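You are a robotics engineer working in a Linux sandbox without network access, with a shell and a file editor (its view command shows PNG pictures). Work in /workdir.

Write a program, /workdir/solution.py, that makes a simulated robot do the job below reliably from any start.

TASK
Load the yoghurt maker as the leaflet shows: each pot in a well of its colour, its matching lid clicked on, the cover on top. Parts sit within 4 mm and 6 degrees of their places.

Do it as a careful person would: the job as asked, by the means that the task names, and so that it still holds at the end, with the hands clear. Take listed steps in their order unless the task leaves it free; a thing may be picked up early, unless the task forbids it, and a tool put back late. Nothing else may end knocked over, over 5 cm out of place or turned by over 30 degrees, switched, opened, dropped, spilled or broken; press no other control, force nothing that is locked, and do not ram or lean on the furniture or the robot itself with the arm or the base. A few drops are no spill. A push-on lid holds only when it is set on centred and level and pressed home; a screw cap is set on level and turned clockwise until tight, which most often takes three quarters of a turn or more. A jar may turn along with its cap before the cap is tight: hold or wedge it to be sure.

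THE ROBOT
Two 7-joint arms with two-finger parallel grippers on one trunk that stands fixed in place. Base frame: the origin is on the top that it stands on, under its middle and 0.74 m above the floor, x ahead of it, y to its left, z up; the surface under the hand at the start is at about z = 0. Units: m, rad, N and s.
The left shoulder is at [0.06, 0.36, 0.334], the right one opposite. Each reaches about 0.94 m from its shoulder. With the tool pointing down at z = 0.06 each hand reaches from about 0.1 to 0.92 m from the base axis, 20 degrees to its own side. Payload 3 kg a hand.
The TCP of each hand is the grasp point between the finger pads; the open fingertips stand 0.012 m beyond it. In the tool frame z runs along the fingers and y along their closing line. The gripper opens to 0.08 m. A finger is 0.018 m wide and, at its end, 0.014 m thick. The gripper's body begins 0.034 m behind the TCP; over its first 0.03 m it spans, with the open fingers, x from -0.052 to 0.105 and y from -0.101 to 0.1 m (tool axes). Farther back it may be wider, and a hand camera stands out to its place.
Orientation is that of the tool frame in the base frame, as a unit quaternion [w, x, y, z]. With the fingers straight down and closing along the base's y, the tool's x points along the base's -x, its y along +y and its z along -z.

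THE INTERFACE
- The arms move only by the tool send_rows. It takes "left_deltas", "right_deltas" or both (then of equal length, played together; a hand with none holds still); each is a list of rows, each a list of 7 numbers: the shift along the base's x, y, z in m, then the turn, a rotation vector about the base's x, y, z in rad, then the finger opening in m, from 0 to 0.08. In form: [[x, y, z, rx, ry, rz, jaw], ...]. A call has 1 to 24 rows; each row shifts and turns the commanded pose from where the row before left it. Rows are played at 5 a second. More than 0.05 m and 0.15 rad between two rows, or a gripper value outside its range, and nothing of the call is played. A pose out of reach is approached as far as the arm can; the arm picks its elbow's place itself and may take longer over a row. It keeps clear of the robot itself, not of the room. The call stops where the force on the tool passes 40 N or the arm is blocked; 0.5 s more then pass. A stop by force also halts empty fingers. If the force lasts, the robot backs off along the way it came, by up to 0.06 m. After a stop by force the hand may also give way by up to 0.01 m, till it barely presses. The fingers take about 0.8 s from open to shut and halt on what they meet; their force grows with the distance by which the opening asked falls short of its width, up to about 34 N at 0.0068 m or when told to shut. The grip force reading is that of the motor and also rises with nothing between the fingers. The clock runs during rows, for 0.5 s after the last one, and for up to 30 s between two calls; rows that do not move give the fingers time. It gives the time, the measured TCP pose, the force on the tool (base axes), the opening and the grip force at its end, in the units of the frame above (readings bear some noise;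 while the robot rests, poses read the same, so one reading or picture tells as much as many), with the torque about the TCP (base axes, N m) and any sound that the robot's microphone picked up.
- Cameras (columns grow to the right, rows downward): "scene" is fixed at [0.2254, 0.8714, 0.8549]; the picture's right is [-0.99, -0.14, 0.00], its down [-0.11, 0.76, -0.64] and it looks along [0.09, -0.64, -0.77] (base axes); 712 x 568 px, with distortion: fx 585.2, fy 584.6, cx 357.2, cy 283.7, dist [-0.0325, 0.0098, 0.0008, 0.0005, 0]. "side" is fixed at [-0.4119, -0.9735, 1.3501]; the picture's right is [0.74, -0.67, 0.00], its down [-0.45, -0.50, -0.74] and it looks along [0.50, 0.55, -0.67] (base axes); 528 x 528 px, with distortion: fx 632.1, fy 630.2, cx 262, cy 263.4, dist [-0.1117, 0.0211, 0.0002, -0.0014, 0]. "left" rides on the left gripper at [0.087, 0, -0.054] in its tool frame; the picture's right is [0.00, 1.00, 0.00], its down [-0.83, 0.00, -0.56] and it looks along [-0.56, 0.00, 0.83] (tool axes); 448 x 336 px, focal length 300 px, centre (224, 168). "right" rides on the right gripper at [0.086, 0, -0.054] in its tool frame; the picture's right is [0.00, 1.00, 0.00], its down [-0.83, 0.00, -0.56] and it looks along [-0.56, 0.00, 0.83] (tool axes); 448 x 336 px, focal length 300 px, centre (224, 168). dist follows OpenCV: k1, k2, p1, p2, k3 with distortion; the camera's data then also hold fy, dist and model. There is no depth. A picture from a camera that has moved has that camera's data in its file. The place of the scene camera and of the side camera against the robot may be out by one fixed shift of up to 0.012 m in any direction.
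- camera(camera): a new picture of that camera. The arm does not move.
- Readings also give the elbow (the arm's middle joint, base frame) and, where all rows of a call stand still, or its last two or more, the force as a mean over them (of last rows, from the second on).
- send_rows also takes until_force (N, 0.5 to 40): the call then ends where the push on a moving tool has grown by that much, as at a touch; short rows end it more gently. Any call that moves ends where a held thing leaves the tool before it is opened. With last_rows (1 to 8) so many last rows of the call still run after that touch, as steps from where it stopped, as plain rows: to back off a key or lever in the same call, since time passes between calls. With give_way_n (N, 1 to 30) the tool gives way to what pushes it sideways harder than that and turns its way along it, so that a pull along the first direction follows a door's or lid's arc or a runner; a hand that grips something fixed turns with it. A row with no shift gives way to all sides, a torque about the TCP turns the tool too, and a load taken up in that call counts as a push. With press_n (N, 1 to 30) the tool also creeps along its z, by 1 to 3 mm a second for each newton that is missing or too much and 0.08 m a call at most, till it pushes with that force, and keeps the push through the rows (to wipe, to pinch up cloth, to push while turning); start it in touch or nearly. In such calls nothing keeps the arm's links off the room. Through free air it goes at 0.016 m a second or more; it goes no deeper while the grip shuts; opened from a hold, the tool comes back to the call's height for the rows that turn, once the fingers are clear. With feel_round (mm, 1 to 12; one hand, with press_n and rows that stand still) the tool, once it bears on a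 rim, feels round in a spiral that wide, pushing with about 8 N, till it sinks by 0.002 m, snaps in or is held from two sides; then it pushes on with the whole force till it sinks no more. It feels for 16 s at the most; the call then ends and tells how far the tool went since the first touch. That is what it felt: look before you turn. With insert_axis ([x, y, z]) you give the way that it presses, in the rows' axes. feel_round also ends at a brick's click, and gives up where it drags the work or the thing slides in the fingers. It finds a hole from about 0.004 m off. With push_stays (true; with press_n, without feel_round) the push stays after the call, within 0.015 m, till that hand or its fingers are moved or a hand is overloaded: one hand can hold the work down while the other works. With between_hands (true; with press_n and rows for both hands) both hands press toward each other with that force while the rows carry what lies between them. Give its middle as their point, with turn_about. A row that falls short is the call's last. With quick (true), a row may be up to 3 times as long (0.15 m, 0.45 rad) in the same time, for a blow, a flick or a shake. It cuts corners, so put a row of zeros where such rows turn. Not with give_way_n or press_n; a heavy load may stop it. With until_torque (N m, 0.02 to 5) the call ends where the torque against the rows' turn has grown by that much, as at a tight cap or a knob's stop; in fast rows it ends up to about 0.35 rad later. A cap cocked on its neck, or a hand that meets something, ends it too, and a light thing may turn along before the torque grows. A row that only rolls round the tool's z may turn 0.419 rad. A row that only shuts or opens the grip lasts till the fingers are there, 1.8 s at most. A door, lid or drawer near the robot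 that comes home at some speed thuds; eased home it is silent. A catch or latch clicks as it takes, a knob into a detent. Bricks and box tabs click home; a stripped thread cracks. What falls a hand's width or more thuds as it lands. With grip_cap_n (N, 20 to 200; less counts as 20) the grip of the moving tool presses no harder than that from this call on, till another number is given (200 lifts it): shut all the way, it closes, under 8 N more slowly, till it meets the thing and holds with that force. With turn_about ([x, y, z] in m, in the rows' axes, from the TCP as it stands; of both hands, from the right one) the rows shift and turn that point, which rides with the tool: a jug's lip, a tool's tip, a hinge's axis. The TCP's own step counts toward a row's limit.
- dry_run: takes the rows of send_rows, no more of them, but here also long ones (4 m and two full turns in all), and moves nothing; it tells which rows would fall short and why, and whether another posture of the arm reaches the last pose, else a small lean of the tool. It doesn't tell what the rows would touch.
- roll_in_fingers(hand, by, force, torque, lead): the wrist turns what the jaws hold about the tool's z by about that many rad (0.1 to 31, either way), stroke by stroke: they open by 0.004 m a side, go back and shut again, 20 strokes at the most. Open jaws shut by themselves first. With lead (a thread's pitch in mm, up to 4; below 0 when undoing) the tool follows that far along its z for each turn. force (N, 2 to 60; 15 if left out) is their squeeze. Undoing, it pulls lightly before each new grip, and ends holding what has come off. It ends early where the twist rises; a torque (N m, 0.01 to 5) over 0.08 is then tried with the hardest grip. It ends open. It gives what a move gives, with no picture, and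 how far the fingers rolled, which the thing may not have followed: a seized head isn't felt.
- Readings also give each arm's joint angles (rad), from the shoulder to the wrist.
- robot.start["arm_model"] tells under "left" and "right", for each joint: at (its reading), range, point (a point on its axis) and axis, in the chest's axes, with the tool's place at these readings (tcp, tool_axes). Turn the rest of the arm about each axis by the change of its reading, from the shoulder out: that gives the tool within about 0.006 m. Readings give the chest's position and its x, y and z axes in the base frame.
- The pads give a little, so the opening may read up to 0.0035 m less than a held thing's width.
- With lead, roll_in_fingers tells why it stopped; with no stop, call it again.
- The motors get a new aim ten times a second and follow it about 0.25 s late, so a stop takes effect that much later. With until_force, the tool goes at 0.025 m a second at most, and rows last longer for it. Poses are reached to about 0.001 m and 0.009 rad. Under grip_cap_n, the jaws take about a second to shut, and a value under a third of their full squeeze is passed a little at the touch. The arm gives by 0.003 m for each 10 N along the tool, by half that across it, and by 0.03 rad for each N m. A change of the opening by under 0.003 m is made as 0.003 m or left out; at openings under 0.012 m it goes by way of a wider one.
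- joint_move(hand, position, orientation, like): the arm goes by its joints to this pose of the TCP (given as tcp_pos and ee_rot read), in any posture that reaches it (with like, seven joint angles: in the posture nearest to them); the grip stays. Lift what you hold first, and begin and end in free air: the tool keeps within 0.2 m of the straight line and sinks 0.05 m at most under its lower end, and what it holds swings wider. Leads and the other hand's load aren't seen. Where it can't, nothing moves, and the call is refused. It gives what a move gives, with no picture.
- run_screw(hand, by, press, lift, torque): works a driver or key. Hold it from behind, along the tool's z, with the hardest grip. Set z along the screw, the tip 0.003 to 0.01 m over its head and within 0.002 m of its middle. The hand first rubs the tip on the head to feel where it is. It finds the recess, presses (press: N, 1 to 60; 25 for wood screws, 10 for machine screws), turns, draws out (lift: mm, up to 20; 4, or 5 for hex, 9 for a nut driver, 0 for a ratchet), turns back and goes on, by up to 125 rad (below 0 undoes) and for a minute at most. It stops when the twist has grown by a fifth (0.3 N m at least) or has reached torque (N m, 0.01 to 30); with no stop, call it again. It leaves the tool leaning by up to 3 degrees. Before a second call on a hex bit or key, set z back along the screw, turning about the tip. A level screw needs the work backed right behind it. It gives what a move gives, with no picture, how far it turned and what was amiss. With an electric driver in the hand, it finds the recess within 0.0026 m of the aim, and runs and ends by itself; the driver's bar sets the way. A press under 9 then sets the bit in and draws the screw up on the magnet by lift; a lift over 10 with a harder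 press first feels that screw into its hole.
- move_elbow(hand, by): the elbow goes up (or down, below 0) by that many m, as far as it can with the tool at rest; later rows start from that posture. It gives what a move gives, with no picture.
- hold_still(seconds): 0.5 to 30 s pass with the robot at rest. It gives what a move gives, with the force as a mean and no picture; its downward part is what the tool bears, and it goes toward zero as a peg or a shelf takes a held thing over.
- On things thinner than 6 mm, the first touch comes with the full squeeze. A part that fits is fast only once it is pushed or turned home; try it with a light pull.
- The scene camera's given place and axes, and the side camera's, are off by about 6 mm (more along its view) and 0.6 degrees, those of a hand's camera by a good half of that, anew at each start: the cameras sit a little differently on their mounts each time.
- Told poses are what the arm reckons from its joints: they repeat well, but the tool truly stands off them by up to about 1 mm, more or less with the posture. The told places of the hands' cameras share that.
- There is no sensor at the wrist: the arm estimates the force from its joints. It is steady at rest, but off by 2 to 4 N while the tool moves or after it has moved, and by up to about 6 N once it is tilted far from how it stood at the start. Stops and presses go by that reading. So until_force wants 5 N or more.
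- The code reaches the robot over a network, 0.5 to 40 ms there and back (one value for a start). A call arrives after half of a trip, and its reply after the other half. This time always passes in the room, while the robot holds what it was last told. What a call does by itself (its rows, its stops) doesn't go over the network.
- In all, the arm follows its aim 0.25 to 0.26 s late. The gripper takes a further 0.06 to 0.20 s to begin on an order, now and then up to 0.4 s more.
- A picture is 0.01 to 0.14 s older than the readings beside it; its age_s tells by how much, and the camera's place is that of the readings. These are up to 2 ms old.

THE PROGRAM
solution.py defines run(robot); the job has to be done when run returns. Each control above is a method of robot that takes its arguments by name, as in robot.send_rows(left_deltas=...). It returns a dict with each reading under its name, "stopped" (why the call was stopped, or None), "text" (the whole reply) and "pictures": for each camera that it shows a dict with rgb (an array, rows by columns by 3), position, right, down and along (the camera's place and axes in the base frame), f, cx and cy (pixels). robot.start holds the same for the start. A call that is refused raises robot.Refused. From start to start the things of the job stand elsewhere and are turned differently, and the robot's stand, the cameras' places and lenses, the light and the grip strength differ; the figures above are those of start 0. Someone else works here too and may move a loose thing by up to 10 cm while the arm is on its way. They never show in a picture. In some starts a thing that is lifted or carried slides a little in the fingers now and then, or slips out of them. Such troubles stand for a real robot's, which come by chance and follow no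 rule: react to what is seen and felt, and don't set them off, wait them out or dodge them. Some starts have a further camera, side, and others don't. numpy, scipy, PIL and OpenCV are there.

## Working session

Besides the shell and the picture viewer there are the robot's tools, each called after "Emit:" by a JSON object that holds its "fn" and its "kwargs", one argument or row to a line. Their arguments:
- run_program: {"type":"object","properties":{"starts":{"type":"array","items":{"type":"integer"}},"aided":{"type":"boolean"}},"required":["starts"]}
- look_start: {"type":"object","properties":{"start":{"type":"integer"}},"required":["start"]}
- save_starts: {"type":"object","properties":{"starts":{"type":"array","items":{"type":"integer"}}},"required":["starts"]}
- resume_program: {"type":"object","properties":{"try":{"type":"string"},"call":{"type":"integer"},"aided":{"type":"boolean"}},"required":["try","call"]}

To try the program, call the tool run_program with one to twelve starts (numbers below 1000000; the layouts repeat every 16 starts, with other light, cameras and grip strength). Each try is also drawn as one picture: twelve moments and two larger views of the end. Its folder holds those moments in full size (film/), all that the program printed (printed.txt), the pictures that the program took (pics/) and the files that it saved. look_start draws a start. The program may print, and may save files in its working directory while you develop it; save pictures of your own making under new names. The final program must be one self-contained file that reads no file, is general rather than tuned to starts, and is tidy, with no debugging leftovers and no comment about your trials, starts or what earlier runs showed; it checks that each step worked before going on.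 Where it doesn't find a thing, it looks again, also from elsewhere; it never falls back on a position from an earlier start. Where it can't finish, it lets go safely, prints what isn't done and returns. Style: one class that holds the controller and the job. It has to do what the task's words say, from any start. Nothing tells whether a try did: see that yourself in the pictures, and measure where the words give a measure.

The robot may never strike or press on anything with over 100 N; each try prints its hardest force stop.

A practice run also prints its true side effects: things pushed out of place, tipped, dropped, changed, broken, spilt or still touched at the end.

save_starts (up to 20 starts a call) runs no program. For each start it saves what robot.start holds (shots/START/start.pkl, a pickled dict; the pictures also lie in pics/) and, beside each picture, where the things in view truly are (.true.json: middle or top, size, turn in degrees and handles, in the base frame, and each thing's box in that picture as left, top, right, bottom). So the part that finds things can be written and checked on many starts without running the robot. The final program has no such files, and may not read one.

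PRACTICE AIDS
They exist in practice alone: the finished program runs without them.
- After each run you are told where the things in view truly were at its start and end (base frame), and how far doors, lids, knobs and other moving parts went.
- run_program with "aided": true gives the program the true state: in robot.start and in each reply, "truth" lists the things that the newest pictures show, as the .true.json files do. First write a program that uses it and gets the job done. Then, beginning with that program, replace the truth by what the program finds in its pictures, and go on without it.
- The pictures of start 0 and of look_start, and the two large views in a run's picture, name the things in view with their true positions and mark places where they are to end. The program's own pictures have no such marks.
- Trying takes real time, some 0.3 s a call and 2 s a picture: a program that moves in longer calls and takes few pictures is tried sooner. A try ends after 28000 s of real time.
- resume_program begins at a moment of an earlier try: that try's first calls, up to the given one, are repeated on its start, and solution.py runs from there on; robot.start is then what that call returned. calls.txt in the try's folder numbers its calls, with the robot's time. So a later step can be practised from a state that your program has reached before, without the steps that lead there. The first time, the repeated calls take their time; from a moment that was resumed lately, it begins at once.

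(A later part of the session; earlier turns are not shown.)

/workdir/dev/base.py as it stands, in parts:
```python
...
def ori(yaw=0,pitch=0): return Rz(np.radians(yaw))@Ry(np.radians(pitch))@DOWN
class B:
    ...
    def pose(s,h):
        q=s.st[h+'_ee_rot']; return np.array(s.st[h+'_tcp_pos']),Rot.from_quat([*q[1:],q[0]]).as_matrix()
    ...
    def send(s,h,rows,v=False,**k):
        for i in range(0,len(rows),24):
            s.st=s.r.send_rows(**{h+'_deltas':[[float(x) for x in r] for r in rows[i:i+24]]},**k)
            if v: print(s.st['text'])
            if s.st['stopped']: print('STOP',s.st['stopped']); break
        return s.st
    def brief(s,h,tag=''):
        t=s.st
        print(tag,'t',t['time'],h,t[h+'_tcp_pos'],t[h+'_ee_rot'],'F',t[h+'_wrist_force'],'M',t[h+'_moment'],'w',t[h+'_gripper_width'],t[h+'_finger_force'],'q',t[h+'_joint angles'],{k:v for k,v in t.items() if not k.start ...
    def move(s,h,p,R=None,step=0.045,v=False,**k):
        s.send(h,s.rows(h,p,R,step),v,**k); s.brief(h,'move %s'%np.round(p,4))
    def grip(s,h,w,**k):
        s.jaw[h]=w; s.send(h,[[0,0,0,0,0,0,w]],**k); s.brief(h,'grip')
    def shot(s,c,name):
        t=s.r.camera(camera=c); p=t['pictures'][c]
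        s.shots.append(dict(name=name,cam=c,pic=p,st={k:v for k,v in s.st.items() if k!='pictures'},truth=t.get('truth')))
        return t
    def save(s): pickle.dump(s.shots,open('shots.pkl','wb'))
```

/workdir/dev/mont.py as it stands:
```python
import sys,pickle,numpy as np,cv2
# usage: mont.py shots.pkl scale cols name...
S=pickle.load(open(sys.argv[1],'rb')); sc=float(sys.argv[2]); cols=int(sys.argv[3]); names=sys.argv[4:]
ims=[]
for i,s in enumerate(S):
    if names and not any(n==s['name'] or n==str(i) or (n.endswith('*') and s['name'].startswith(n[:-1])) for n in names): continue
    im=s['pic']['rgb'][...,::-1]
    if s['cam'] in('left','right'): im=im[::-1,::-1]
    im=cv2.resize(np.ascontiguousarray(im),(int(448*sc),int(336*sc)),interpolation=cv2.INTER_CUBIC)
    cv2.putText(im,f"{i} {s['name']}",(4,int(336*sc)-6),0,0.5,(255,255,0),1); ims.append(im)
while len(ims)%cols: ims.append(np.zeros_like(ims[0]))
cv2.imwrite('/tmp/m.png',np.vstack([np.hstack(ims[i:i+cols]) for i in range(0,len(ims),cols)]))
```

```bash
cd /workdir; python3 -c "
import pickle,numpy as np
from scipy.spatial.transform import Rotation as Rot
for s in pickle.load(open('runs/002_start0/shots.pkl','rb')):
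    d=s['st'];h=s['cam'];p=s['pic']; q=d[h+'_ee_rot']; R=Rot.from_quat([*q[1:],q[0]]).as_matrix()
    print(s['name'],np.round(R.T@(p['position']-d[h+'_tcp_pos']),4).tolist(),np.round(R.T@p['along'],4).tolist(),np.round(R.T@p['right'],4).tolist(),p['age_s'])
"
```

```text
l0 [0.0864, -0.0001, -0.0534] [-0.5618, -0.0003, 0.8273] [0.0001, 1.0, 0.0005] 0.039
leaf [0.0867, -0.0002, -0.0534] [-0.5628, 0.0014, 0.8266] [0.0016, 1.0, -0.0006] 0.022
leafL [0.0867, -0.0004, -0.0531] [-0.562, -0.0005, 0.8271] [0.0003, 1.0, 0.0009] 0.047
leafR [0.0864, -0.0, -0.0531] [-0.562, 0.0006, 0.8272] [0.0007, 1.0, -0.0003] 0.039
maker [0.0862, -0.0002, -0.0536] [-0.5619, 0.0001, 0.8272] [0.0019, 1.0, 0.0013] 0.04
maker2 [0.0866, -0.0001, -0.0531] [-0.5621, -0.0014, 0.827] [-0.0007, 1.0, 0.0012] 0.023
maker3 [0.0865, -0.0003, -0.0533] [-0.5627, -0.0007, 0.8266] [0.0015, 1.0, 0.0019] 0.039
pot1 [0.0865, -0.0004, -0.0534] [-0.5627, 0.0006, 0.8266] [0.0005, 1.0, -0.0004] 0.036
pot2 [0.0861, -0.0003, -0.0535] [-0.5614, 0.0, 0.8274] [0.001, 1.0, 0.0006] 0.029
cover1 [0.0855, -0.0001, -0.0536] [-0.5617, 0.0007, 0.8274] [0.001, 1.0, -0.0002] 0.029
cover2 [0.0855, 0.0003, -0.0538] [-0.5627, -0.0012, 0.8266] [-0.0003, 1.0, 0.0013] 0.038
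cover3 [0.0858, -0.0001, -0.0535] [-0.5617, 0.0013, 0.8274] [0.0014, 1.0, -0.0007] 0.03
lid1 [0.0855, 0.0003, -0.0534] [-0.5633, -0.0015, 0.8263] [0.0001, 1.0, 0.002] 0.048
lid2 [0.0855, 0.0004, -0.0536] [-0.5616, -0.0004, 0.8274] [-0.0002, 1.0, 0.0003] 0.032
```

View /workdir/runs/002_start0/film.png

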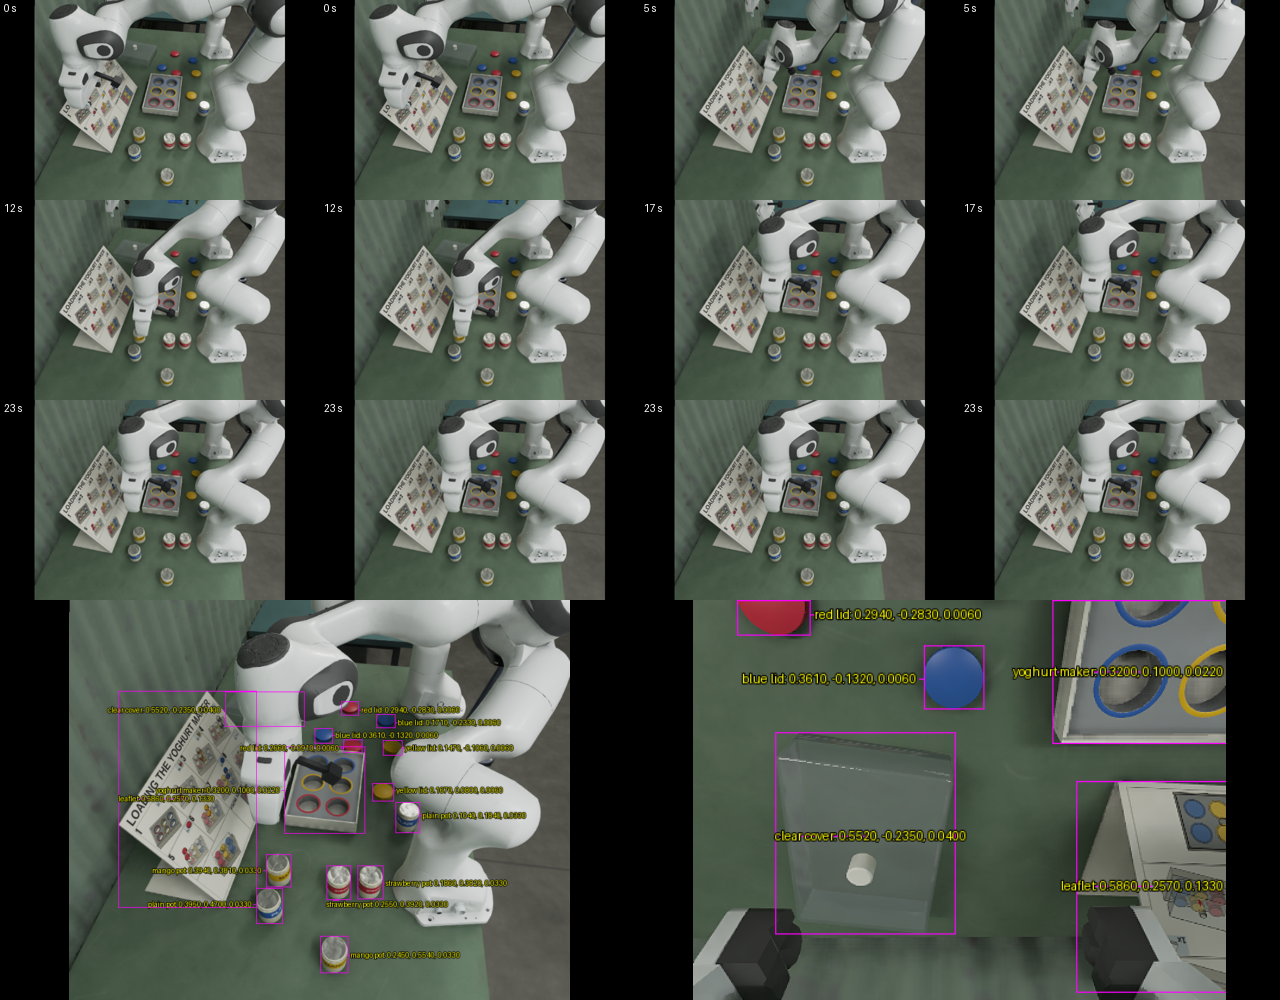

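```bash
cd /workdir; cat > dev/e2.py <<'EOF'
def tr(t,name):
    print('   truth',[(x['name'],x['centre'],x['yaw'],x['tilt'],x['foot_top_z']) for x in t['truth'] if name in x['name']])
def run(robot):
    b=B(robot); h='left'
    b.move(h,[0.394,0.381,0.3],ori(-45))
    b.move(h,[0.394,0.381,0.11],ori(-45)); b.move(h,[0.394,0.381,0.11]); b.shot(h,'hover')
    b.move(h,[0.394,0.381,0.052],ori(-45),until_force=8); b.shot(h,'at')
    b.grip(h,0.0); tr(b.shot(h,'shut'),'mango')
    b.move(h,[0.394,0.381,0.13],ori(-45)); tr(b.shot(h,'lift'),'mango')
    W=np.array([0.358,0.1,0])
    b.move(h,W+[0,0,0.13],ori(-45))
    b.move(h,W+[0,0,0.10],ori(-45));b.move(h,W+[0,0,0.10],ori(-45)); tr(b.shot(h,'over'),'mango')
    for off in (0,0.0015,0.003,-0.003,0.0045,0):
        print('OFF',off)
        b.move(h,W+[off,0,0.10],ori(-45))
        b.move(h,W+[off,0,0.045],ori(-45),until_force=8); t=b.shot(h,'in'); tr(t,'mango');tr(t,'maker')
        if off: b.move(h,b.pose(h)[0]*[1,1,0]+[0,0,0.1])
    b.grip(h,0.065); b.move(h,W+[0,0,0.13],ori(-45)); tr(b.shot(h,'done'),'mango')
    b.move(h,[0.4,0.45,0.35],ori(0))
    h='right'; L=np.array([0.167,0.08,0])
    b.move(h,[0.45,-0.2,0.3],ori(45)); b.move(h,L+[0,0,0.2],ori(70)); b.move(h,L+[0,0,0.06],ori(70)); b.shot(h,'lhover')
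    b.move(h,L+[0,0,0.005],ori(70),until_force=6); b.shot(h,'ltouch')
    b.move(h,L+[0,0,0.014],ori(70)); b.grip(h,0.0); tr(b.shot(h,'lshut'),'yellow')
    b.move(h,L+[0,0,0.12],ori(70)); tr(b.shot(h,'llift'),'yellow')
    b.move(h,W+[0,0,0.12],ori(45)); b.move(h,W+[0,0,0.11],ori(45)); tr(b.shot(h,'lover'),'yellow')
    b.move(h,W+[0,0,0.095],ori(45)); tr(b.shot(h,'lover2'),'yellow')
    b.move(h,W+[0,0,0.06],ori(45),until_force=6); tr(b.shot(h,'lon'),'yellow')
    for f in (10,15,20,25,28):
        b.send(h,[[0,0,0,0,0,0,0.]]*5,press_n=f); b.brief(h,'press %d'%f)
    print(b.st['text'][:1500])
    tr(b.shot(h,'lpressed'),'yellow')
    b.grip(h,0.068); b.move(h,W+[0,0,0.15],ori(45)); t=b.shot(h,'ldone'); tr(t,'yellow'); tr(t,'mango')
    C=np.array([0.552,-0.235,0])
    b.jaw[h]=0.08
    b.move(h,C+[0,0,0.2],ori(-10)); b.move(h,C+[0,0,0.12],ori(-10)); b.shot(h,'chover')
    b.move(h,C+[0,0,0.06],ori(-10),until_force=6)
    b.move(h,C+[0,0,0.075],ori(-10)); b.grip(h,0); tr(b.shot(h,'cshut'),'cover')
    b.move(h,C+[0,0,0.18],ori(-10)); tr(b.shot(h,'clift'),'cover')
    b.st=robot.hold_still(seconds=1); b.brief(h,'still')
    b.move(h,[0.35,-0.2,0.18],ori(40)); b.move(h,[0.32,0.1,0.18],ori(90)); tr(b.shot(h,'cover'),'cover')
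    b.move(h,[0.32,0.1,0.13],ori(90)); tr(b.shot(h,'cover2'),'cover'); b.shot('scene','sc')
    b.move(h,[0.32,0.1,0.09],ori(90),until_force=6); tr(b.shot(h,'con'),'cover')
    b.grip(h,0.06); b.move(h,[0.32,0.1,0.28],ori(90,25)); tr(b.shot(h,'cdone'),'cover')
    b.save()
EOF
cat dev/base.py dev/e2.py > solution.py
```

```text
(no output)
```

Emit:
{"fn": "run_program", "kwargs": {
  "starts": [0],
  "aided": true
}}

```text
start 0: the program ran to its end; ended at 84 s after 88 calls; force stops 1, the hardest at 40 N; side effects: none; picture: runs/003_start0/film.png
truly, at the start (base frame, m): yoghurt maker middle [0.32, 0.1, 0.022], turned -90.0 degrees; strawberry pot middle [0.186, 0.382, 0.033], turned -33.0 degrees; strawberry pot middle [0.255, 0.392, 0.033], turned 149.0 degrees; mango pot middle [0.394, 0.381, 0.033], turned 166.0 degrees; mango pot middle [0.245, 0.554, 0.033], turned -65.0 degrees; plain pot middle [0.104, 0.184, 0.033], turned 71.0 degrees; plain pot middle [0.395, 0.47, 0.033], turned -18.0 degrees; clear cover middle [0.552, -0.235, 0.04], turned 170.0 degrees; red lid middle [0.294, -0.283, 0.006], turned 82.0 degrees; red lid middle [0.266, -0.091, 0.006], turned 169.0 degrees; yellow lid middle [0.147, -0.106, 0.006], turned -22.0 degrees; yellow lid middle [0.167, 0.08, 0.006], turned -49.0 degrees; blue lid middle [0.171, -0.233, 0.006], turned -63.0 degrees; blue lid middle [0.361, -0.132, 0.006], turned -97.0 degrees; leaflet middle [0.586, 0.257, 0.133], turned -93.0 degrees
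truly, at the end (base frame, m): yoghurt maker middle [0.32, 0.1, 0.022], turned -90.0 degrees; strawberry pot middle [0.186, 0.382, 0.033], turned -33.0 degrees; strawberry pot middle [0.255, 0.392, 0.033], turned 149.0 degrees; mango pot middle [0.358, 0.101, 0.047], turned 160.0 degrees; mango pot middle [0.245, 0.554, 0.033], turned -65.0 degrees; plain pot middle [0.104, 0.184, 0.033], turned 71.0 degrees; plain pot middle [0.395, 0.47, 0.033], turned -18.0 degrees; clear cover middle [0.321, 0.1, 0.076], turned -90.0 degrees; red lid middle [0.294, -0.283, 0.006], turned 82.0 degrees; red lid middle [0.266, -0.091, 0.006], turned 169.0 degrees; yellow lid middle [0.147, -0.106, 0.006], turned -22.0 degrees; yellow lid middle [0.358, 0.101, 0.077], turned -77.0 degrees; blue lid middle [0.171, -0.233, 0.006], turned -63.0 degrees; blue lid middle [0.361, -0.132, 0.006], turned -97.0 degrees; leaflet middle [0.586, 0.257, 0.133], turned -93.0 degrees
, 1.3, -3.6] M [-0.03, 0.06, -0.02] w 0.0276 33.9 q [0.084, 0.113, 0.164, 2.365, -0.023, 0.663, 0.436] {'stopped': None, 'stops so far': '1, the hardest at 40 N'} []
move [ 0.35 -0.2   0.18] t 77.5 right [0.3503, -0.2002, 0.1789] [-0.001, -0.344, 0.939, -0.002] F [1.9, 0.7, -3.3] M [0.13, 0.23, 0.04] w 0.0276 34.1 q [0.316, -0.384, 0.223, 2.922, 0.14, 0.602, -0.295] {'stopped': None, 'stops so far': '1, the hardest at 40 N'} []
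move [0.32 0.1  0.18] t 79.4 right [0.32, 0.1008, 0.1804] [0.002, -0.707, 0.708, 0.002] F [0.8, 0.3, -3.3] M [0.03, 0.1, 0.0] w 0.0276 34.1 q [0.581, 0.185, 0.473, 2.29, -0.131, 0.686, -0.419] {'stopped': None, 'stops so far': '1, the hardest at 40 N'} []
   truth [('clear cover', [0.32, 0.102, 0.146], -90.0, 0, [0.105, 0.187])]
move [0.32 0.1  0.13] t 80.3 right [0.3194, 0.0999, 0.1305] [0.001, -0.705, 0.709, 0.0] F [0.1, 0.4, -1.9] M [-0.02, 0.07, -0.04] w 0.0276 34.3 q [0.609, 0.298, 0.433, 2.3, -0.229, 0.578, -0.347] {'stopped': None, 'stops so far': '1, the hardest at 40 N'} []
   truth [('clear cover', [0.32, 0.102, 0.096], -90.0, 0, [0.056, 0.136])]
STOP stopped in row 1 (right hand): the force on the tool changed by as much as was asked; the commanded pose now lies on the row's line, as far along as the tool got
move [0.32 0.1  0.09] t 82.0 right [0.3202, 0.099, 0.1122] [0.0, -0.706, 0.708, 0.0] F [1.0, -0.2, -3.4] M [0.03, 0.17, 0.02] w 0.0276 33.6 q [0.621, 0.342, 0.414, 2.297, -0.264, 0.546, -0.326] {'stopped': "stopped in row 1 (right hand): the force on the tool changed by as much as was asked; the commanded pose now lies on the row's line, as far along as the tool got", 'stops so far': '1, the hardest at 40 N', 'stopped in row 1 (right hand)': "the force on the tool changed by as much as was asked; the commanded pose now lies on the row's line, as far along as the tool got"} []
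   truth [('clear cover', [0.32, 0.101, 0.078], -90.0, 0, [0.038, 0.118])]
grip t 83.1 right [0.3203, 0.0991, 0.1132] [0.0, -0.706, 0.708, 0.0] F [1.5, 0.3, -0.7] M [-0.01, 0.17, -0.09] w 0.0597 0.1 q [0.621, 0.34, 0.414, 2.297, -0.262, 0.546, -0.328] {'stopped': None, 'stops so far': '1, the hardest at 40 N'} []
move [0.32 0.1  0.28] t 84.4 right [0.3201, 0.1003, 0.2797] [-0.151, -0.69, 0.691, -0.153] F [-0.2, -0.7, -0.8] M [-0.05, 0.11, 0.02] w 0.0597 0.1 q [0.705, 0.251, 0.456, 1.866, -0.278, 1.463, -0.312] {'stopped': None, 'stops so far': '1, the hardest at 40 N'} []
   truth [('clear cover', [0.321, 0.1, 0.076], -90.0, 0, [0.036, 0.116])]
```

```bash
cd /workdir; python3 - <<'EOF'
import re
for l in open('runs/003_start0/printed.txt'):
    l=l.rstrip()
    if l.startswith(('left_','right_','chest','truth:')): continue
    l=re.sub(r"q \[.*?\] ","",l); l=re.sub(r"'stopped': (None|\".*?\")","",l); l=re.sub(r"'stopped in row.*?\".*?\"","",l); l=l.replace("'stops so far': '1, the hardest at 40 N'","")
    l=re.sub(r"\] \[[^\]]*\] F","] F",l); l=re.sub(r"; the commanded pose now.*","",l)
    if 'truth' in l: l=re.sub(r"\('(mango pot|yellow lid)', \[0.(245|147).*?\]\)","",l)
    print(l[:230])
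EOF
python3 dev/mont.py runs/003_start0/shots.pkl 0.85 4 hover shut over done lhover lshut lover lover2 lpressed ldone chover cshut cover cover2 con cdone
```

```text
move [0.394 0.381 0.3  ] t 1.8 left [0.3936, 0.3804, 0.2993] F [-0.3, 1.2, -0.1] M [-0.11, -0.17, 0.0] w 0.08 0.0 {} []
move [0.394 0.381 0.11 ] t 3.3 left [0.3945, 0.3815, 0.1109] F [-0.1, -0.1, 1.5] M [0.03, -0.12, -0.03] w 0.08 0.0 {} []
move [0.394 0.381 0.11 ] t 4.0 left [0.3943, 0.3805, 0.1099] F [0.4, 0.3, 1.6] M [0.04, -0.02, -0.06] w 0.08 0.0 {} []
move [0.394 0.381 0.052] t 6.8 left [0.3939, 0.3809, 0.0523] F [-0.5, 0.3, 2.5] M [-0.04, -0.16, 0.04] w 0.08 0.0 {} []
grip t 8.5 left [0.394, 0.3809, 0.0525] F [-0.9, 0.3, 2.4] M [-0.06, -0.2, 0.06] w 0.0464 28.6 {} []
   truth [('mango pot', [0.393, 0.382, 0.033], 162.0, 0, [0.0, 0.066]), ]
move [0.394 0.381 0.13 ] t 9.4 left [0.3936, 0.3816, 0.1293] F [-0.4, -0.5, -2.0] M [0.11, -0.1, -0.08] w 0.0464 28.7 {} []
   truth [('mango pot', [0.392, 0.382, 0.11], 162.0, 0, [0.077, 0.143]), ]
move [0.358 0.1   0.13 ] t 11.3 left [0.3581, 0.0992, 0.1301] F [-1.3, 1.4, -1.3] M [-0.01, -0.15, -0.06] w 0.0464 28.9 {} []
move [0.358 0.1   0.1  ] t 12.1 left [0.3583, 0.1009, 0.1003] F [-1.3, -0.1, -1.0] M [0.03, -0.2, 0.02] w 0.0464 28.7 {} []
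move [0.358 0.1   0.1  ] t 12.8 left [0.3577, 0.0999, 0.0995] F [-0.4, 0.0, -1.2] M [0.1, -0.19, -0.03] w 0.0464 28.3 {} []
   truth [('mango pot', [0.357, 0.101, 0.08], 162.0, 0, [0.047, 0.113]), ]
OFF 0
move [0.358 0.1   0.1  ] t 13.5 left [0.3577, 0.1, 0.1] F [-0.5, 0.2, -1.1] M [0.05, -0.21, -0.04] w 0.0464 28.6 {} []
STOP stopped in row 2 (left hand): the force on the tool changed by as much as was asked
move [0.358 0.1   0.045] t 15.8 left [0.3581, 0.0995, 0.0663] F [-0.3, 0.1, 0.1] M [-0.02, -0.06, -0.08] w 0.0464 28.9 {, } []
   truth [('mango pot', [0.357, 0.1, 0.047], 162.0, 0, [0.014, 0.08]), ]
   truth [('yoghurt maker', [0.32, 0.1, 0.022], -90.0, 0, [0.0, 0.044])]
OFF 0.0015
move [0.3595 0.1    0.1   ] t 16.5 left [0.3597, 0.1005, 0.1001] F [-0.5, -1.0, -0.8] M [0.19, -0.11, -0.05] w 0.0464 29.0 {} []
STOP stopped in row 2 (left hand): the force on the tool changed by as much as was asked
move [0.3595 0.1    0.045 ] t 18.8 left [0.3599, 0.0995, 0.0661] F [-0.1, -1.0, 1.1] M [0.2, -0.1, -0.07] w 0.0464 28.4 {, } []
   truth [('mango pot', [0.359, 0.1, 0.047], 162.0, 0, [0.014, 0.08]), ]
   truth [('yoghurt maker', [0.32, 0.1, 0.022], -90.0, 0, [0.0, 0.044])]
move [0.3599 0.0995 0.1   ] t 19.5 left [0.3592, 0.1003, 0.0996] F [-0.2, 0.1, -1.9] M [0.04, -0.1, 0.08] w 0.0462 28.7 {} []
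OFF 0.003
move [0.361 0.1   0.1  ] t 20.2 left [0.3614, 0.0996, 0.1004] F [-0.1, -0.8, -0.2] M [0.15, -0.07, 0.03] w 0.0462 28.6 {} []
STOP stopped in row 2 (left hand): the force on the tool changed by as much as was asked
move [0.361 0.1   0.045] t 22.5 left [0.3618, 0.0994, 0.0661] F [0.0, 0.1, 1.4] M [-0.04, -0.01, 0.06] w 0.0464 28.4 {, } []
   truth [('mango pot', [0.36, 0.1, 0.047], 162.0, 0, [0.014, 0.08]), ]
   truth [('yoghurt maker', [0.32, 0.1, 0.022], -90.0, 0, [0.0, 0.044])]
move [0.3618 0.0994 0.1   ] t 23.2 left [0.3604, 0.0997, 0.0996] F [-0.3, 0.2, -1.2] M [0.01, -0.16, -0.1] w 0.0464 28.9 {} []
OFF -0.003
move [0.355 0.1   0.1  ] t 23.9 left [0.3559, 0.1001, 0.1] F [0.5, 0.1, -0.8] M [0.08, -0.02, -0.16] w 0.0464 28.9 {} []
STOP stopped in row 2 (left hand): the force on the tool passed its limit at 40 N (the readings are from after the stop); the commanded pose is now the measured one
move [0.355 0.1   0.045] t 26.1 left [0.356, 0.1003, 0.0659] F [1.2, 0.4, -0.1] M [0.0, 0.04, 0.02] w 0.0462 27.9 {'stopped': 'stopped in row 2 (left hand): the force on the tool passed its limit at 40 N (the readings are from aft
   truth [('mango pot', [0.355, 0.101, 0.047], 162.0, 0, [0.014, 0.081]), ]
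   truth [('yoghurt maker', [0.319, 0.1, 0.022], -90.0, 0, [0.0, 0.044])]
move [0.356  0.1003 0.1   ] t 26.8 left [0.3557, 0.1003, 0.1002] F [-0.5, 0.0, -2.4] M [0.13, -0.14, -0.08] w 0.0462 27.9 {, } []
OFF 0.0045
move [0.3625 0.1    0.1   ] t 27.6 left [0.3629, 0.1002, 0.0997] F [-2.1, -0.6, -1.7] M [0.15, -0.34, -0.01] w 0.0462 28.1 {, } []
STOP stopped in row 1 (left hand): the force on the tool changed by as much as was asked
move [0.3625 0.1    0.045 ] t 29.0 left [0.3625, 0.0995, 0.0862] F [0.0, -0.7, -0.7] M [0.07, -0.15, -0.04] w 0.0462 28.2 {, , } []
   truth [('mango pot', [0.361, 0.101, 0.067], 162.0, 1, [0.034, 0.101]), ]
   truth [('yoghurt maker', [0.319, 0.1, 0.022], -90.0, 0, [0.0, 0.044])]
move [0.3625 0.0995 0.1   ] t 29.7 left [0.363, 0.0998, 0.0998] F [-0.4, -0.5, -3.2] M [0.11, -0.11, -0.03] w 0.0462 28.1 {, } []
OFF 0
move [0.358 0.1   0.1  ] t 30.4 left [0.3582, 0.1, 0.1008] F [1.1, -0.7, -0.9] M [0.18, -0.05, -0.1] w 0.0462 27.9 {, } []
STOP stopped in row 2 (left hand): the force on the tool changed by as much as was asked
move [0.358 0.1   0.045] t 32.7 left [0.3579, 0.1001, 0.0658] F [0.0, -0.4, -1.1] M [0.12, -0.2, 0.01] w 0.0462 27.9 {, , } []
   truth [('mango pot', [0.356, 0.101, 0.047], 162.0, 0, [0.014, 0.08]), ]
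   truth [('yoghurt maker', [0.319, 0.1, 0.022], -90.0, 0, [0.0, 0.044])]
grip t 33.8 left [0.3579, 0.1002, 0.0658] F [0.1, -0.1, 0.1] M [0.11, -0.18, 0.01] w 0.0652 0.1 {, } []
move [0.358 0.1   0.13 ] t 34.7 left [0.3576, 0.1001, 0.1306] F [-1.0, 0.2, 0.0] M [0.13, -0.18, -0.04] w 0.0652 0.1 {, } []
   truth [('mango pot', [0.356, 0.101, 0.047], 162.0, 0, [0.014, 0.08]), ]
move [0.4  0.45 0.35] t 37.3 left [0.3993, 0.4499, 0.349] F [-0.7, -0.3, -0.3] M [0.15, -0.17, -0.11] w 0.0652 0.0 {, } []
move [ 0.45 -0.2   0.3 ] t 39.2 right [0.4491, -0.2003, 0.3001] F [0.4, 0.8, -0.7] M [-0.07, -0.01, -0.08] w 0.08 0.2 {, } []
move [0.167 0.08  0.2  ] t 41.7 right [0.1673, 0.0794, 0.2002] F [0.5, 0.5, 0.5] M [0.03, 0.28, -0.1] w 0.08 0.0 {, } []
move [0.167 0.08  0.06 ] t 43.0 right [0.1675, 0.081, 0.06] F [0.5, -0.2, -0.5] M [0.09, 0.03, -0.08] w 0.08 0.0 {, } []
STOP stopped in row 2 (right hand): the force on the tool changed by as much as was asked
move [0.167 0.08  0.005] t 45.2 right [0.1667, 0.0803, 0.0292] F [1.4, 0.5, 0.0] M [0.03, 0.23, 0.02] w 0.08 0.0 {, , } []
move [0.167 0.08  0.014] t 45.9 right [0.1667, 0.0804, 0.0234] F [-4.5, -6.2, 23.1] M [-0.03, -1.45, -0.3] w 0.0796 0.0 {, } []
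grip t 47.3 right [0.1675, 0.0794, 0.0133] F [-0.1, 0.2, 0.5] M [0.05, 0.0, 0.03] w 0.0553 33.5 {, } []
   truth [, ('yellow lid', [0.168, 0.08, 0.007], -49.0, 1, [0.0, 0.013])]
move [0.167 0.08  0.12 ] t 48.5 right [0.1674, 0.0798, 0.1199] F [0.6, -0.7, -0.5] M [0.17, 0.17, -0.07] w 0.0553 34.0 {, } []
   truth [, ('yellow lid', [0.168, 0.081, 0.113], -49.0, 1, [0.107, 0.12])]
move [0.358 0.1   0.12 ] t 50.1 right [0.3576, 0.1005, 0.1208] F [1.1, 0.8, -0.4] M [0.0, 0.21, -0.01] w 0.0553 33.1 {, } []
move [0.358 0.1   0.11 ] t 50.8 right [0.3582, 0.0991, 0.1096] F [-0.7, 1.4, 0.0] M [-0.19, -0.02, -0.08] w 0.0553 33.3 {, } []
   truth [, ('yellow lid', [0.359, 0.1, 0.103], -74.0, 1, [0.096, 0.109])]
move [0.358 0.1   0.095] t 51.5 right [0.3575, 0.1006, 0.0947] F [0.4, 0.0, 0.0] M [0.01, 0.09, 0.03] w 0.0553 34.0 {, } []
   truth [, ('yellow lid', [0.358, 0.101, 0.088], -74.0, 1, [0.081, 0.094])]
STOP stopped in row 1 (right hand): the force on the tool changed by as much as was asked
move [0.358 0.1   0.06 ] t 52.8 right [0.3582, 0.1008, 0.085] F [-0.2, -0.7, 1.3] M [0.02, 0.06, -0.08] w 0.0551 33.7 {, , } []
   truth [, ('yellow lid', [0.359, 0.101, 0.078], -74.0, 0, [0.072, 0.085])]
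press 10 t 54.4 right [0.3583, 0.1014, 0.0848] F [0.2, -1.2, 7.9] M [0.01, -0.07, -0.14] w 0.0551 33.2 {, } []
press 15 t 55.9 right [0.3587, 0.1016, 0.0845] F [-1.9, -3.3, 15.4] M [0.05, -0.12, -0.14] w 0.0551 33.3 {, } []
press 20 t 57.4 right [0.3589, 0.1019, 0.0841] F [-2.9, -4.7, 19.8] M [0.07, -0.07, -0.11] w 0.0551 33.1 {, } []
press 25 t 58.9 right [0.3588, 0.1014, 0.0824] F [-3.8, -7.5, 26.3] M [0.21, -0.02, 0.03] w 0.0551 33.4 {, 'heard': 'snap', } []
press 28 t 60.4 right [0.3591, 0.1016, 0.0802] F [-1.7, -7.4, 28.6] M [0.16, 0.24, 0.02] w 0.0551 33.4 {, } []
time: 60.4
right joints allow a turn about the tool's z of: [2.443, -4.538]
stops so far: 1, the hardest at 40 N
   truth [, ('yellow lid', [0.359, 0.102, 0.077], -76.0, 0, [0.071, 0.083])]
grip t 62.2 right [0.359, 0.1015, 0.0801] F [0.9, 0.9, 0.2] M [-0.07, 0.07, 0.12] w 0.068 0.0 {, } []
move [0.358 0.1   0.15 ] t 63.1 right [0.3567, 0.0989, 0.1377] F [0.5, 0.1, -1.1] M [-0.03, 0.05, -0.09] w 0.068 0.1 {, } []
   truth [, ('yellow lid', [0.358, 0.101, 0.077], -77.0, 0, [0.071, 0.083])]
   truth [('mango pot', [0.358, 0.101, 0.047], 160.0, 0, [0.014, 0.08]), ]
move [ 0.552 -0.235  0.2  ] t 66.2 right [0.5519, -0.2343, 0.2001] F [-0.2, 0.1, -0.4] M [0.08, -0.07, -0.01] w 0.08 0.0 {, } []
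move [ 0.552 -0.235  0.12 ] t 67.9 right [0.5531, -0.2363, 0.1199] F [1.4, 1.1, -0.4] M [-0.07, 0.46, -0.09] w 0.08 0.1 {, } []
STOP stopped in row 2 (right hand): the force on the tool changed by as much as was asked
move [ 0.552 -0.235  0.06 ] t 70.9 right [0.5523, -0.2347, 0.0683] F [-0.3, 0.6, 0.1] M [0.01, 0.09, 0.05] w 0.08 0.0 {, , } []
move [ 0.552 -0.235  0.075] t 71.6 right [0.5513, -0.2352, 0.0747] F [0.2, 0.2, -0.6] M [0.03, 0.02, -0.19] w 0.08 0.1 {, } []
grip t 73.0 right [0.5513, -0.2353, 0.0747] F [0.2, 0.5, 1.2] M [-0.34, 0.24, -0.12] w 0.0276 33.4 {, } []
   truth [('clear cover', [0.553, -0.235, 0.04], 170.0, 0, [0.0, 0.08])]
move [ 0.552 -0.235  0.18 ] t 74.1 right [0.5518, -0.2346, 0.18] F [0.3, 1.1, -3.0] M [0.12, 0.03, -0.02] w 0.0276 33.9 {, } []
   truth [('clear cover', [0.554, -0.234, 0.145], 170.0, 0, [0.104, 0.186])]
still t 75.6 right [0.5515, -0.235, 0.1804] F [0.3, 1.3, -3.6] M [-0.03, 0.06, -0.02] w 0.0276 33.9 {, } []
move [ 0.35 -0.2   0.18] t 77.5 right [0.3503, -0.2002, 0.1789] F [1.9, 0.7, -3.3] M [0.13, 0.23, 0.04] w 0.0276 34.1 {, } []
move [0.32 0.1  0.18] t 79.4 right [0.32, 0.1008, 0.1804] F [0.8, 0.3, -3.3] M [0.03, 0.1, 0.0] w 0.0276 34.1 {, } []
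   truth [('clear cover', [0.32, 0.102, 0.146], -90.0, 0, [0.105, 0.187])]
move [0.32 0.1  0.13] t 80.3 right [0.3194, 0.0999, 0.1305] F [0.1, 0.4, -1.9] M [-0.02, 0.07, -0.04] w 0.0276 34.3 {, } []
   truth [('clear cover', [0.32, 0.102, 0.096], -90.0, 0, [0.056, 0.136])]
STOP stopped in row 1 (right hand): the force on the tool changed by as much as was asked
move [0.32 0.1  0.09] t 82.0 right [0.3202, 0.099, 0.1122] F [1.0, -0.2, -3.4] M [0.03, 0.17, 0.02] w 0.0276 33.6 {, , } []
   truth [('clear cover', [0.32, 0.101, 0.078], -90.0, 0, [0.038, 0.118])]
grip t 83.1 right [0.3203, 0.0991, 0.1132] F [1.5, 0.3, -0.7] M [-0.01, 0.17, -0.09] w 0.0597 0.1 {, } []
move [0.32 0.1  0.28] t 84.4 right [0.3201, 0.1003, 0.2797] F [-0.2, -0.7, -0.8] M [-0.05, 0.11, 0.02] w 0.0597 0.1 {, } []
   truth [('clear cover', [0.321, 0.1, 0.076], -90.0, 0, [0.036, 0.116])]
```

View /tmp/m.png

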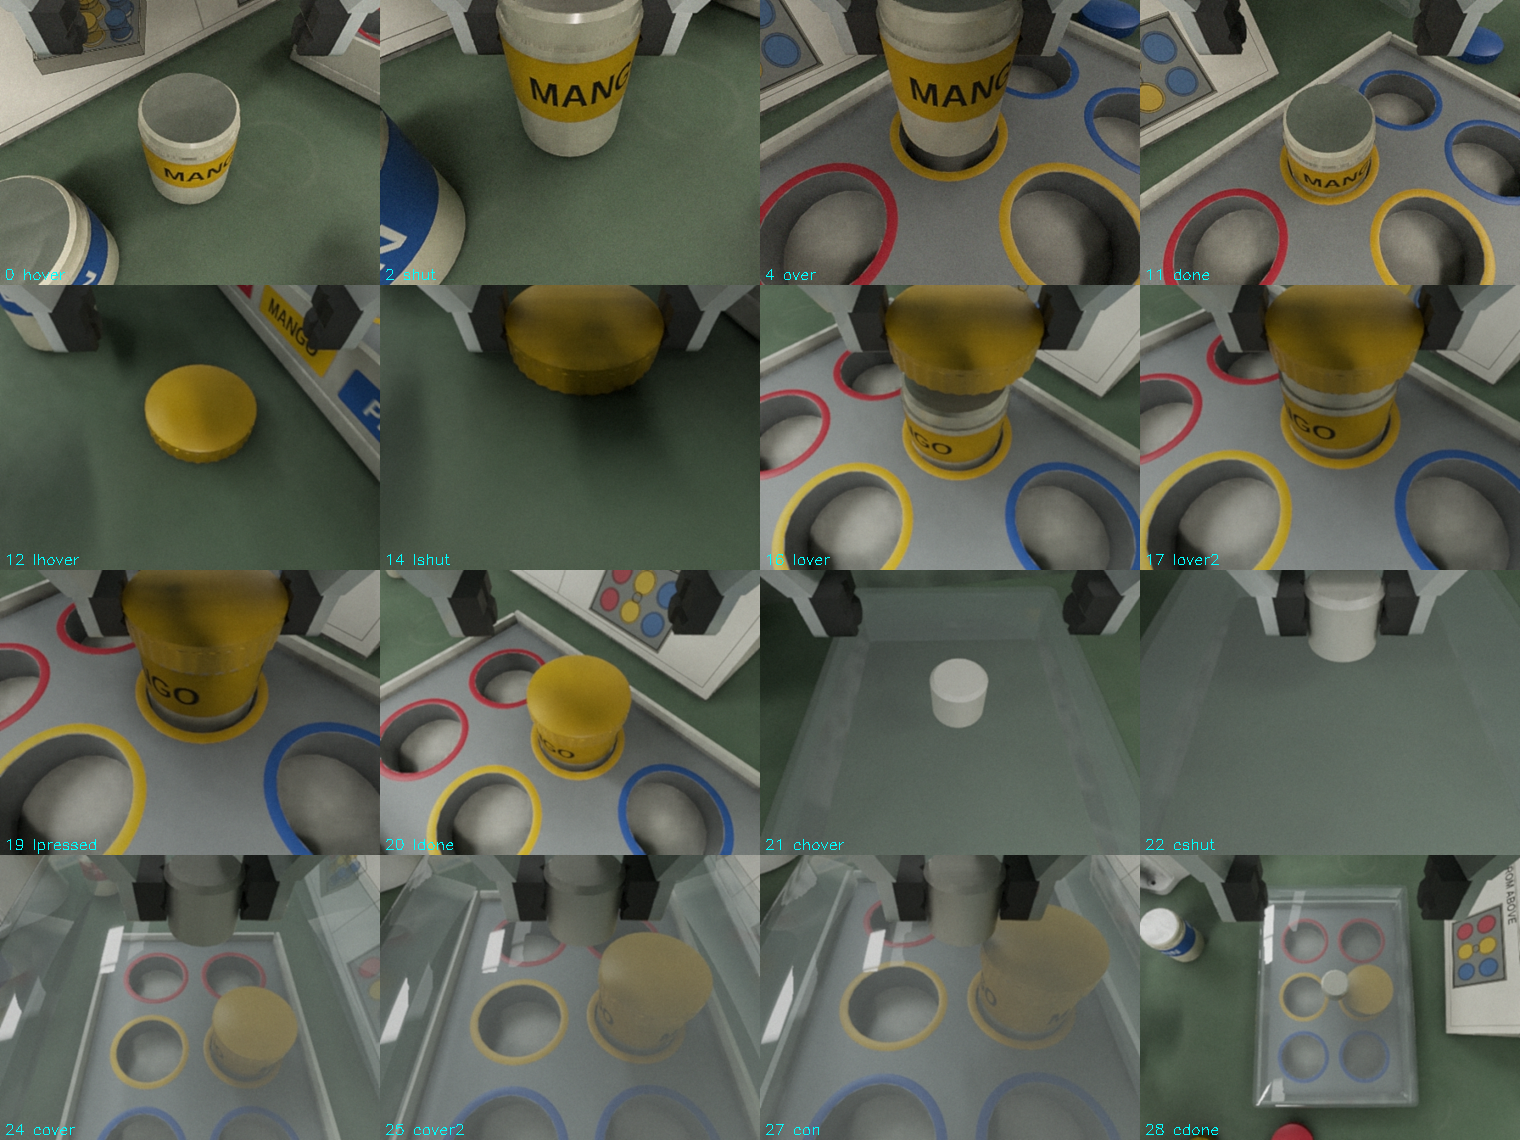

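```bash
cd /workdir; cat > dev/e3.py <<'EOF'
def run(robot):
    b=B(robot); h='left'
    b.move('right',[0.35,-0.45,0.4],ori(0))
    b.move(h,[0.42,0.0,0.4],ori(0))
    c=robot.start['pictures']['scene']
    Rc=np.array([c['right'],c['down'],c['along']]).T
    p=c['position']+Rc@[0,0.09,0.5]
    # tool z along picture's down
    for name,x in (('side',Rc[:,0]),('back',Rc[:,2])):
        z=Rc[:,1]; R=np.array([x,np.cross(z,x),z]).T
        b.move(h,p,R); b.move(h,p,R); b.shot('scene',name)
    b.grip(h,0.03); b.shot('scene','back30')
    b.move(h,[0.40,0.2,0.4],ori(0))
    print(robot.joint_move(hand=h,position=[0.4,0.36,0.35],orientation=[0,0,1,0],like=[0,-0.5,0,2.5,0,1.1,0])['text'])
    try: print(robot.joint_move(hand=h,position=[0.1,0.36,0.05],orientation=[0,0,1,0])['text'])
    except robot.Refused as e: print('REF',e)
    for d in ([-0.05,0,-0.25],[-0.1,0,-0.25],[-0.15,0,-0.25],[-0.2,0,-0.25]):
        print(d,robot.dry_run(left_deltas=[d+[0,0,0,0.08]])['text'])
    print(robot.dry_run(left_deltas=[[0,0,0,0,0,3,0.08],[0,0,0,0,0,3,0.08]])['text'])
    print(robot.dry_run(left_deltas=[[0,-0.7,0,0,0,0,0.08]])['text'])
    b.save()
EOF
cat dev/base.py dev/e3.py > solution.py
```

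```text
(no output)
```

Emit:
{"fn": "run_program", "kwargs": {
  "starts": [6]
}}

```text
start 6: the program ran to its end; ended at 15 s after 19 calls; force stops 0; side effects: none; picture: runs/004_start6/film.png
truly, at the start (base frame, m): yoghurt maker middle [0.35, -0.152, 0.022], turned 83.0 degrees; strawberry pot middle [0.129, -0.185, 0.033], turned 53.0 degrees; strawberry pot middle [0.303, 0.138, 0.033], turned 141.0 degrees; mango pot middle [0.361, 0.035, 0.033], turned -173.0 degrees; mango pot middle [0.167, 0.014, 0.033], turned 119.0 degrees; plain pot middle [0.105, 0.173, 0.033], turned -90.0 degrees; plain pot middle [0.253, 0.033, 0.033], turned -6.0 degrees; clear cover middle [0.538, -0.472, 0.04], turned 104.0 degrees; red lid middle [0.342, -0.582, 0.006], turned -170.0 degrees; red lid middle [0.343, -0.409, 0.006], turned 157.0 degrees; yellow lid middle [0.1, -0.639, 0.006], turned -3.0 degrees; yellow lid middle [0.191, -0.64, 0.006], turned -80.0 degrees; blue lid middle [0.314, -0.695, 0.006], turned -174.0 degrees; blue lid middle [0.269, -0.495, 0.006], turned -12.0 degrees; leaflet middle [0.604, -0.021, 0.133], turned -89.0 degrees
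truly, at the end (base frame, m): yoghurt maker middle [0.35, -0.152, 0.022], turned 83.0 degrees; strawberry pot middle [0.129, -0.185, 0.033], turned 53.0 degrees; strawberry pot middle [0.303, 0.138, 0.033], turned 141.0 degrees; mango pot middle [0.361, 0.035, 0.033], turned -173.0 degrees; mango pot middle [0.167, 0.014, 0.033], turned 119.0 degrees; plain pot middle [0.105, 0.173, 0.033], turned -90.0 degrees; plain pot middle [0.253, 0.033, 0.033], turned -6.0 degrees; clear cover middle [0.538, -0.472, 0.04], turned 104.0 degrees; red lid middle [0.342, -0.582, 0.006], turned -170.0 degrees; red lid middle [0.343, -0.409, 0.006], turned 157.0 degrees; yellow lid middle [0.1, -0.639, 0.006], turned -3.0 degrees; yellow lid middle [0.191, -0.64, 0.006], turned -80.0 degrees; blue lid middle [0.314, -0.695, 0.006], turned -174.0 degrees; blue lid middle [0.269, -0.495, 0.006], turned -12.0 degrees
, 1.246, 2.077] {'stopped': None} []
move [0.3388 0.2427 0.2985] t 9.0 left [0.3389, 0.243, 0.2984] [0.258, -0.595, 0.732, 0.209] F [-0.9, -1.3, -0.4] M [0.08, -0.15, 0.07] w 0.0801 0.1 q [0.105, -0.665, 0.611, 2.742, -0.283, 1.239, 2.054] {'stopped': None} []
grip t 10.3 left [0.339, 0.2429, 0.2989] [0.256, -0.593, 0.733, 0.211] F [-0.3, -0.1, -0.7] M [0.04, -0.08, 0.03] w 0.03 0.2 q [0.105, -0.661, 0.611, 2.738, -0.283, 1.246, 2.049] {'stopped': None} []
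move [0.4 0.2 0.4] t 13.1 left [0.3995, 0.2, 0.3999] [0.001, -0.001, 1.0, -0.002] F [1.1, 0.1, -0.3] M [0.06, 0.09, -0.01] w 0.03 0.1 q [0.468, -0.581, -0.024, 2.457, -0.009, 1.262, 0.45] {'stopped': None} []
time: 14.6
left_tcp_pos: [0.3999, 0.3603, 0.3494]
left_ee_rot: [0.0, 0.001, 1.0, -0.001]
left_wrist_force: [1.5, -1.6, 0.7]
left_moment: [0.32, 0.21, 0.04]
left_gripper_width: 0.03
left_finger_force: 0.0
left_joint angles: [0.003, -0.677, -0.005, 2.653, 0.0, 1.166, -0.002]
left_elbow: [-0.0739, 0.3611, 0.6318]
right_tcp_pos: [0.3497, -0.4498, 0.3999]
right_ee_rot: [0.0, 0.0, 1.0, 0.0]
right_wrist_force: [-1.6, -1.0, 0.4]
right_moment: [-0.03, -0.35, 0.05]
right_gripper_width: 0.0801
right_finger_force: 0.0
right_joint angles: [-0.291, -0.829, -0.007, 2.615, -0.005, 1.356, -0.295]
right_elbow: [-0.1101, -0.31, 0.608]
chest position: [-0.0001, -0.0, 0.334]
chest axes: [[1.0, 0.0001, 0.0], [-0.0001, 1.0, 0.0], [0.0, 0.0, 1.0]]
REF it found no way there; nothing moved
[-0.05, 0, -0.25] every row is in reach
[-0.1, 0, -0.25] left hand would fall short: row 1 (row 1: the arm would meet the robot's body; short by 0.079 m and 0.0 rad; another posture of the arm reaches the last pose)
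[-0.15, 0, -0.25] left hand would fall short: row 1 (row 1: the arm would meet the robot's body; short by 0.129 m and 0.0 rad; no clear posture reaches the last pose from here; it does with the tool turned by [-0.192, 0.192, 0.0] rad about the base axes)
[-0.2, 0, -0.25] left hand would fall short: row 1 (row 1: joint 4 at its end (1 is at the shoulder); short by 0.159 m and 0.0 rad; no clear posture reaches the last pose from here)
left hand would fall short: row 2 (row 2: joint 2, 7 at its end (1 is at the shoulder); short by 0.002 m and 2.862 rad; another posture of the arm reaches the last pose)
left hand would fall short: row 1 (row 1: the arm would meet the other arm; short by 0.031 m and 0.0 rad; no clear posture reaches the last pose from here; it does with the tool turned by [-0.524, 0.0, 0.0] rad about the base axes)
```

```bash
cd /workdir; cat > dev/grid.py <<'EOF'
import pickle,numpy as np,cv2
from scipy.spatial.transform import Rotation as Rot
S=pickle.load(open('runs/004_start6/shots.pkl','rb'))
out=[]
for s in S:
    p=s['pic']; st=s['st']; q=st['left_ee_rot']; R=Rot.from_quat([*q[1:],q[0]]).as_matrix(); t=np.array(st['left_tcp_pos'])
    ax=0 if s['name']=='side' else 1
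    u=np.arange(-.15,.15,.0006); v=np.arange(-.30,.03,.0006)
    U,V=np.meshgrid(u,v); X=t+U[...,None]*R[:,ax]+V[...,None]*R[:,2]
    c=(X-p['position'])@np.array([p['right'],p['down'],p['along']]).T
    px=cv2.projectPoints(c.reshape(-1,3),np.zeros(3),np.zeros(3),np.array([[p['f'],0,p['cx']],[0,p['fy'],p['cy']],[0,0,1]]),p['dist'])[0].reshape(*U.shape,2).astype(np.float32)
    im=cv2.remap(p['rgb'][...,::-1].copy(),px[...,0],px[...,1],cv2.INTER_CUBIC)
    for a in np.arange(-.14,.15,.02):
        x=int((a+.15)/.0006); im[::3,x]=(0,255,255); cv2.putText(im,'%d'%round(a*100),(x-8,12),0,.35,(0,0,255))
    for a in np.arange(-.28,.03,.02):
        y=int((a+.30)/.0006); im[y,::3]=(0,255,255); cv2.putText(im,'%d'%round(a*100),(0,y),0,.35,(0,0,255))
    out.append(im)
cv2.imwrite('/tmp/m.png',np.hstack(out))
EOF
python3 dev/grid.py
```

```text
(no output)
```

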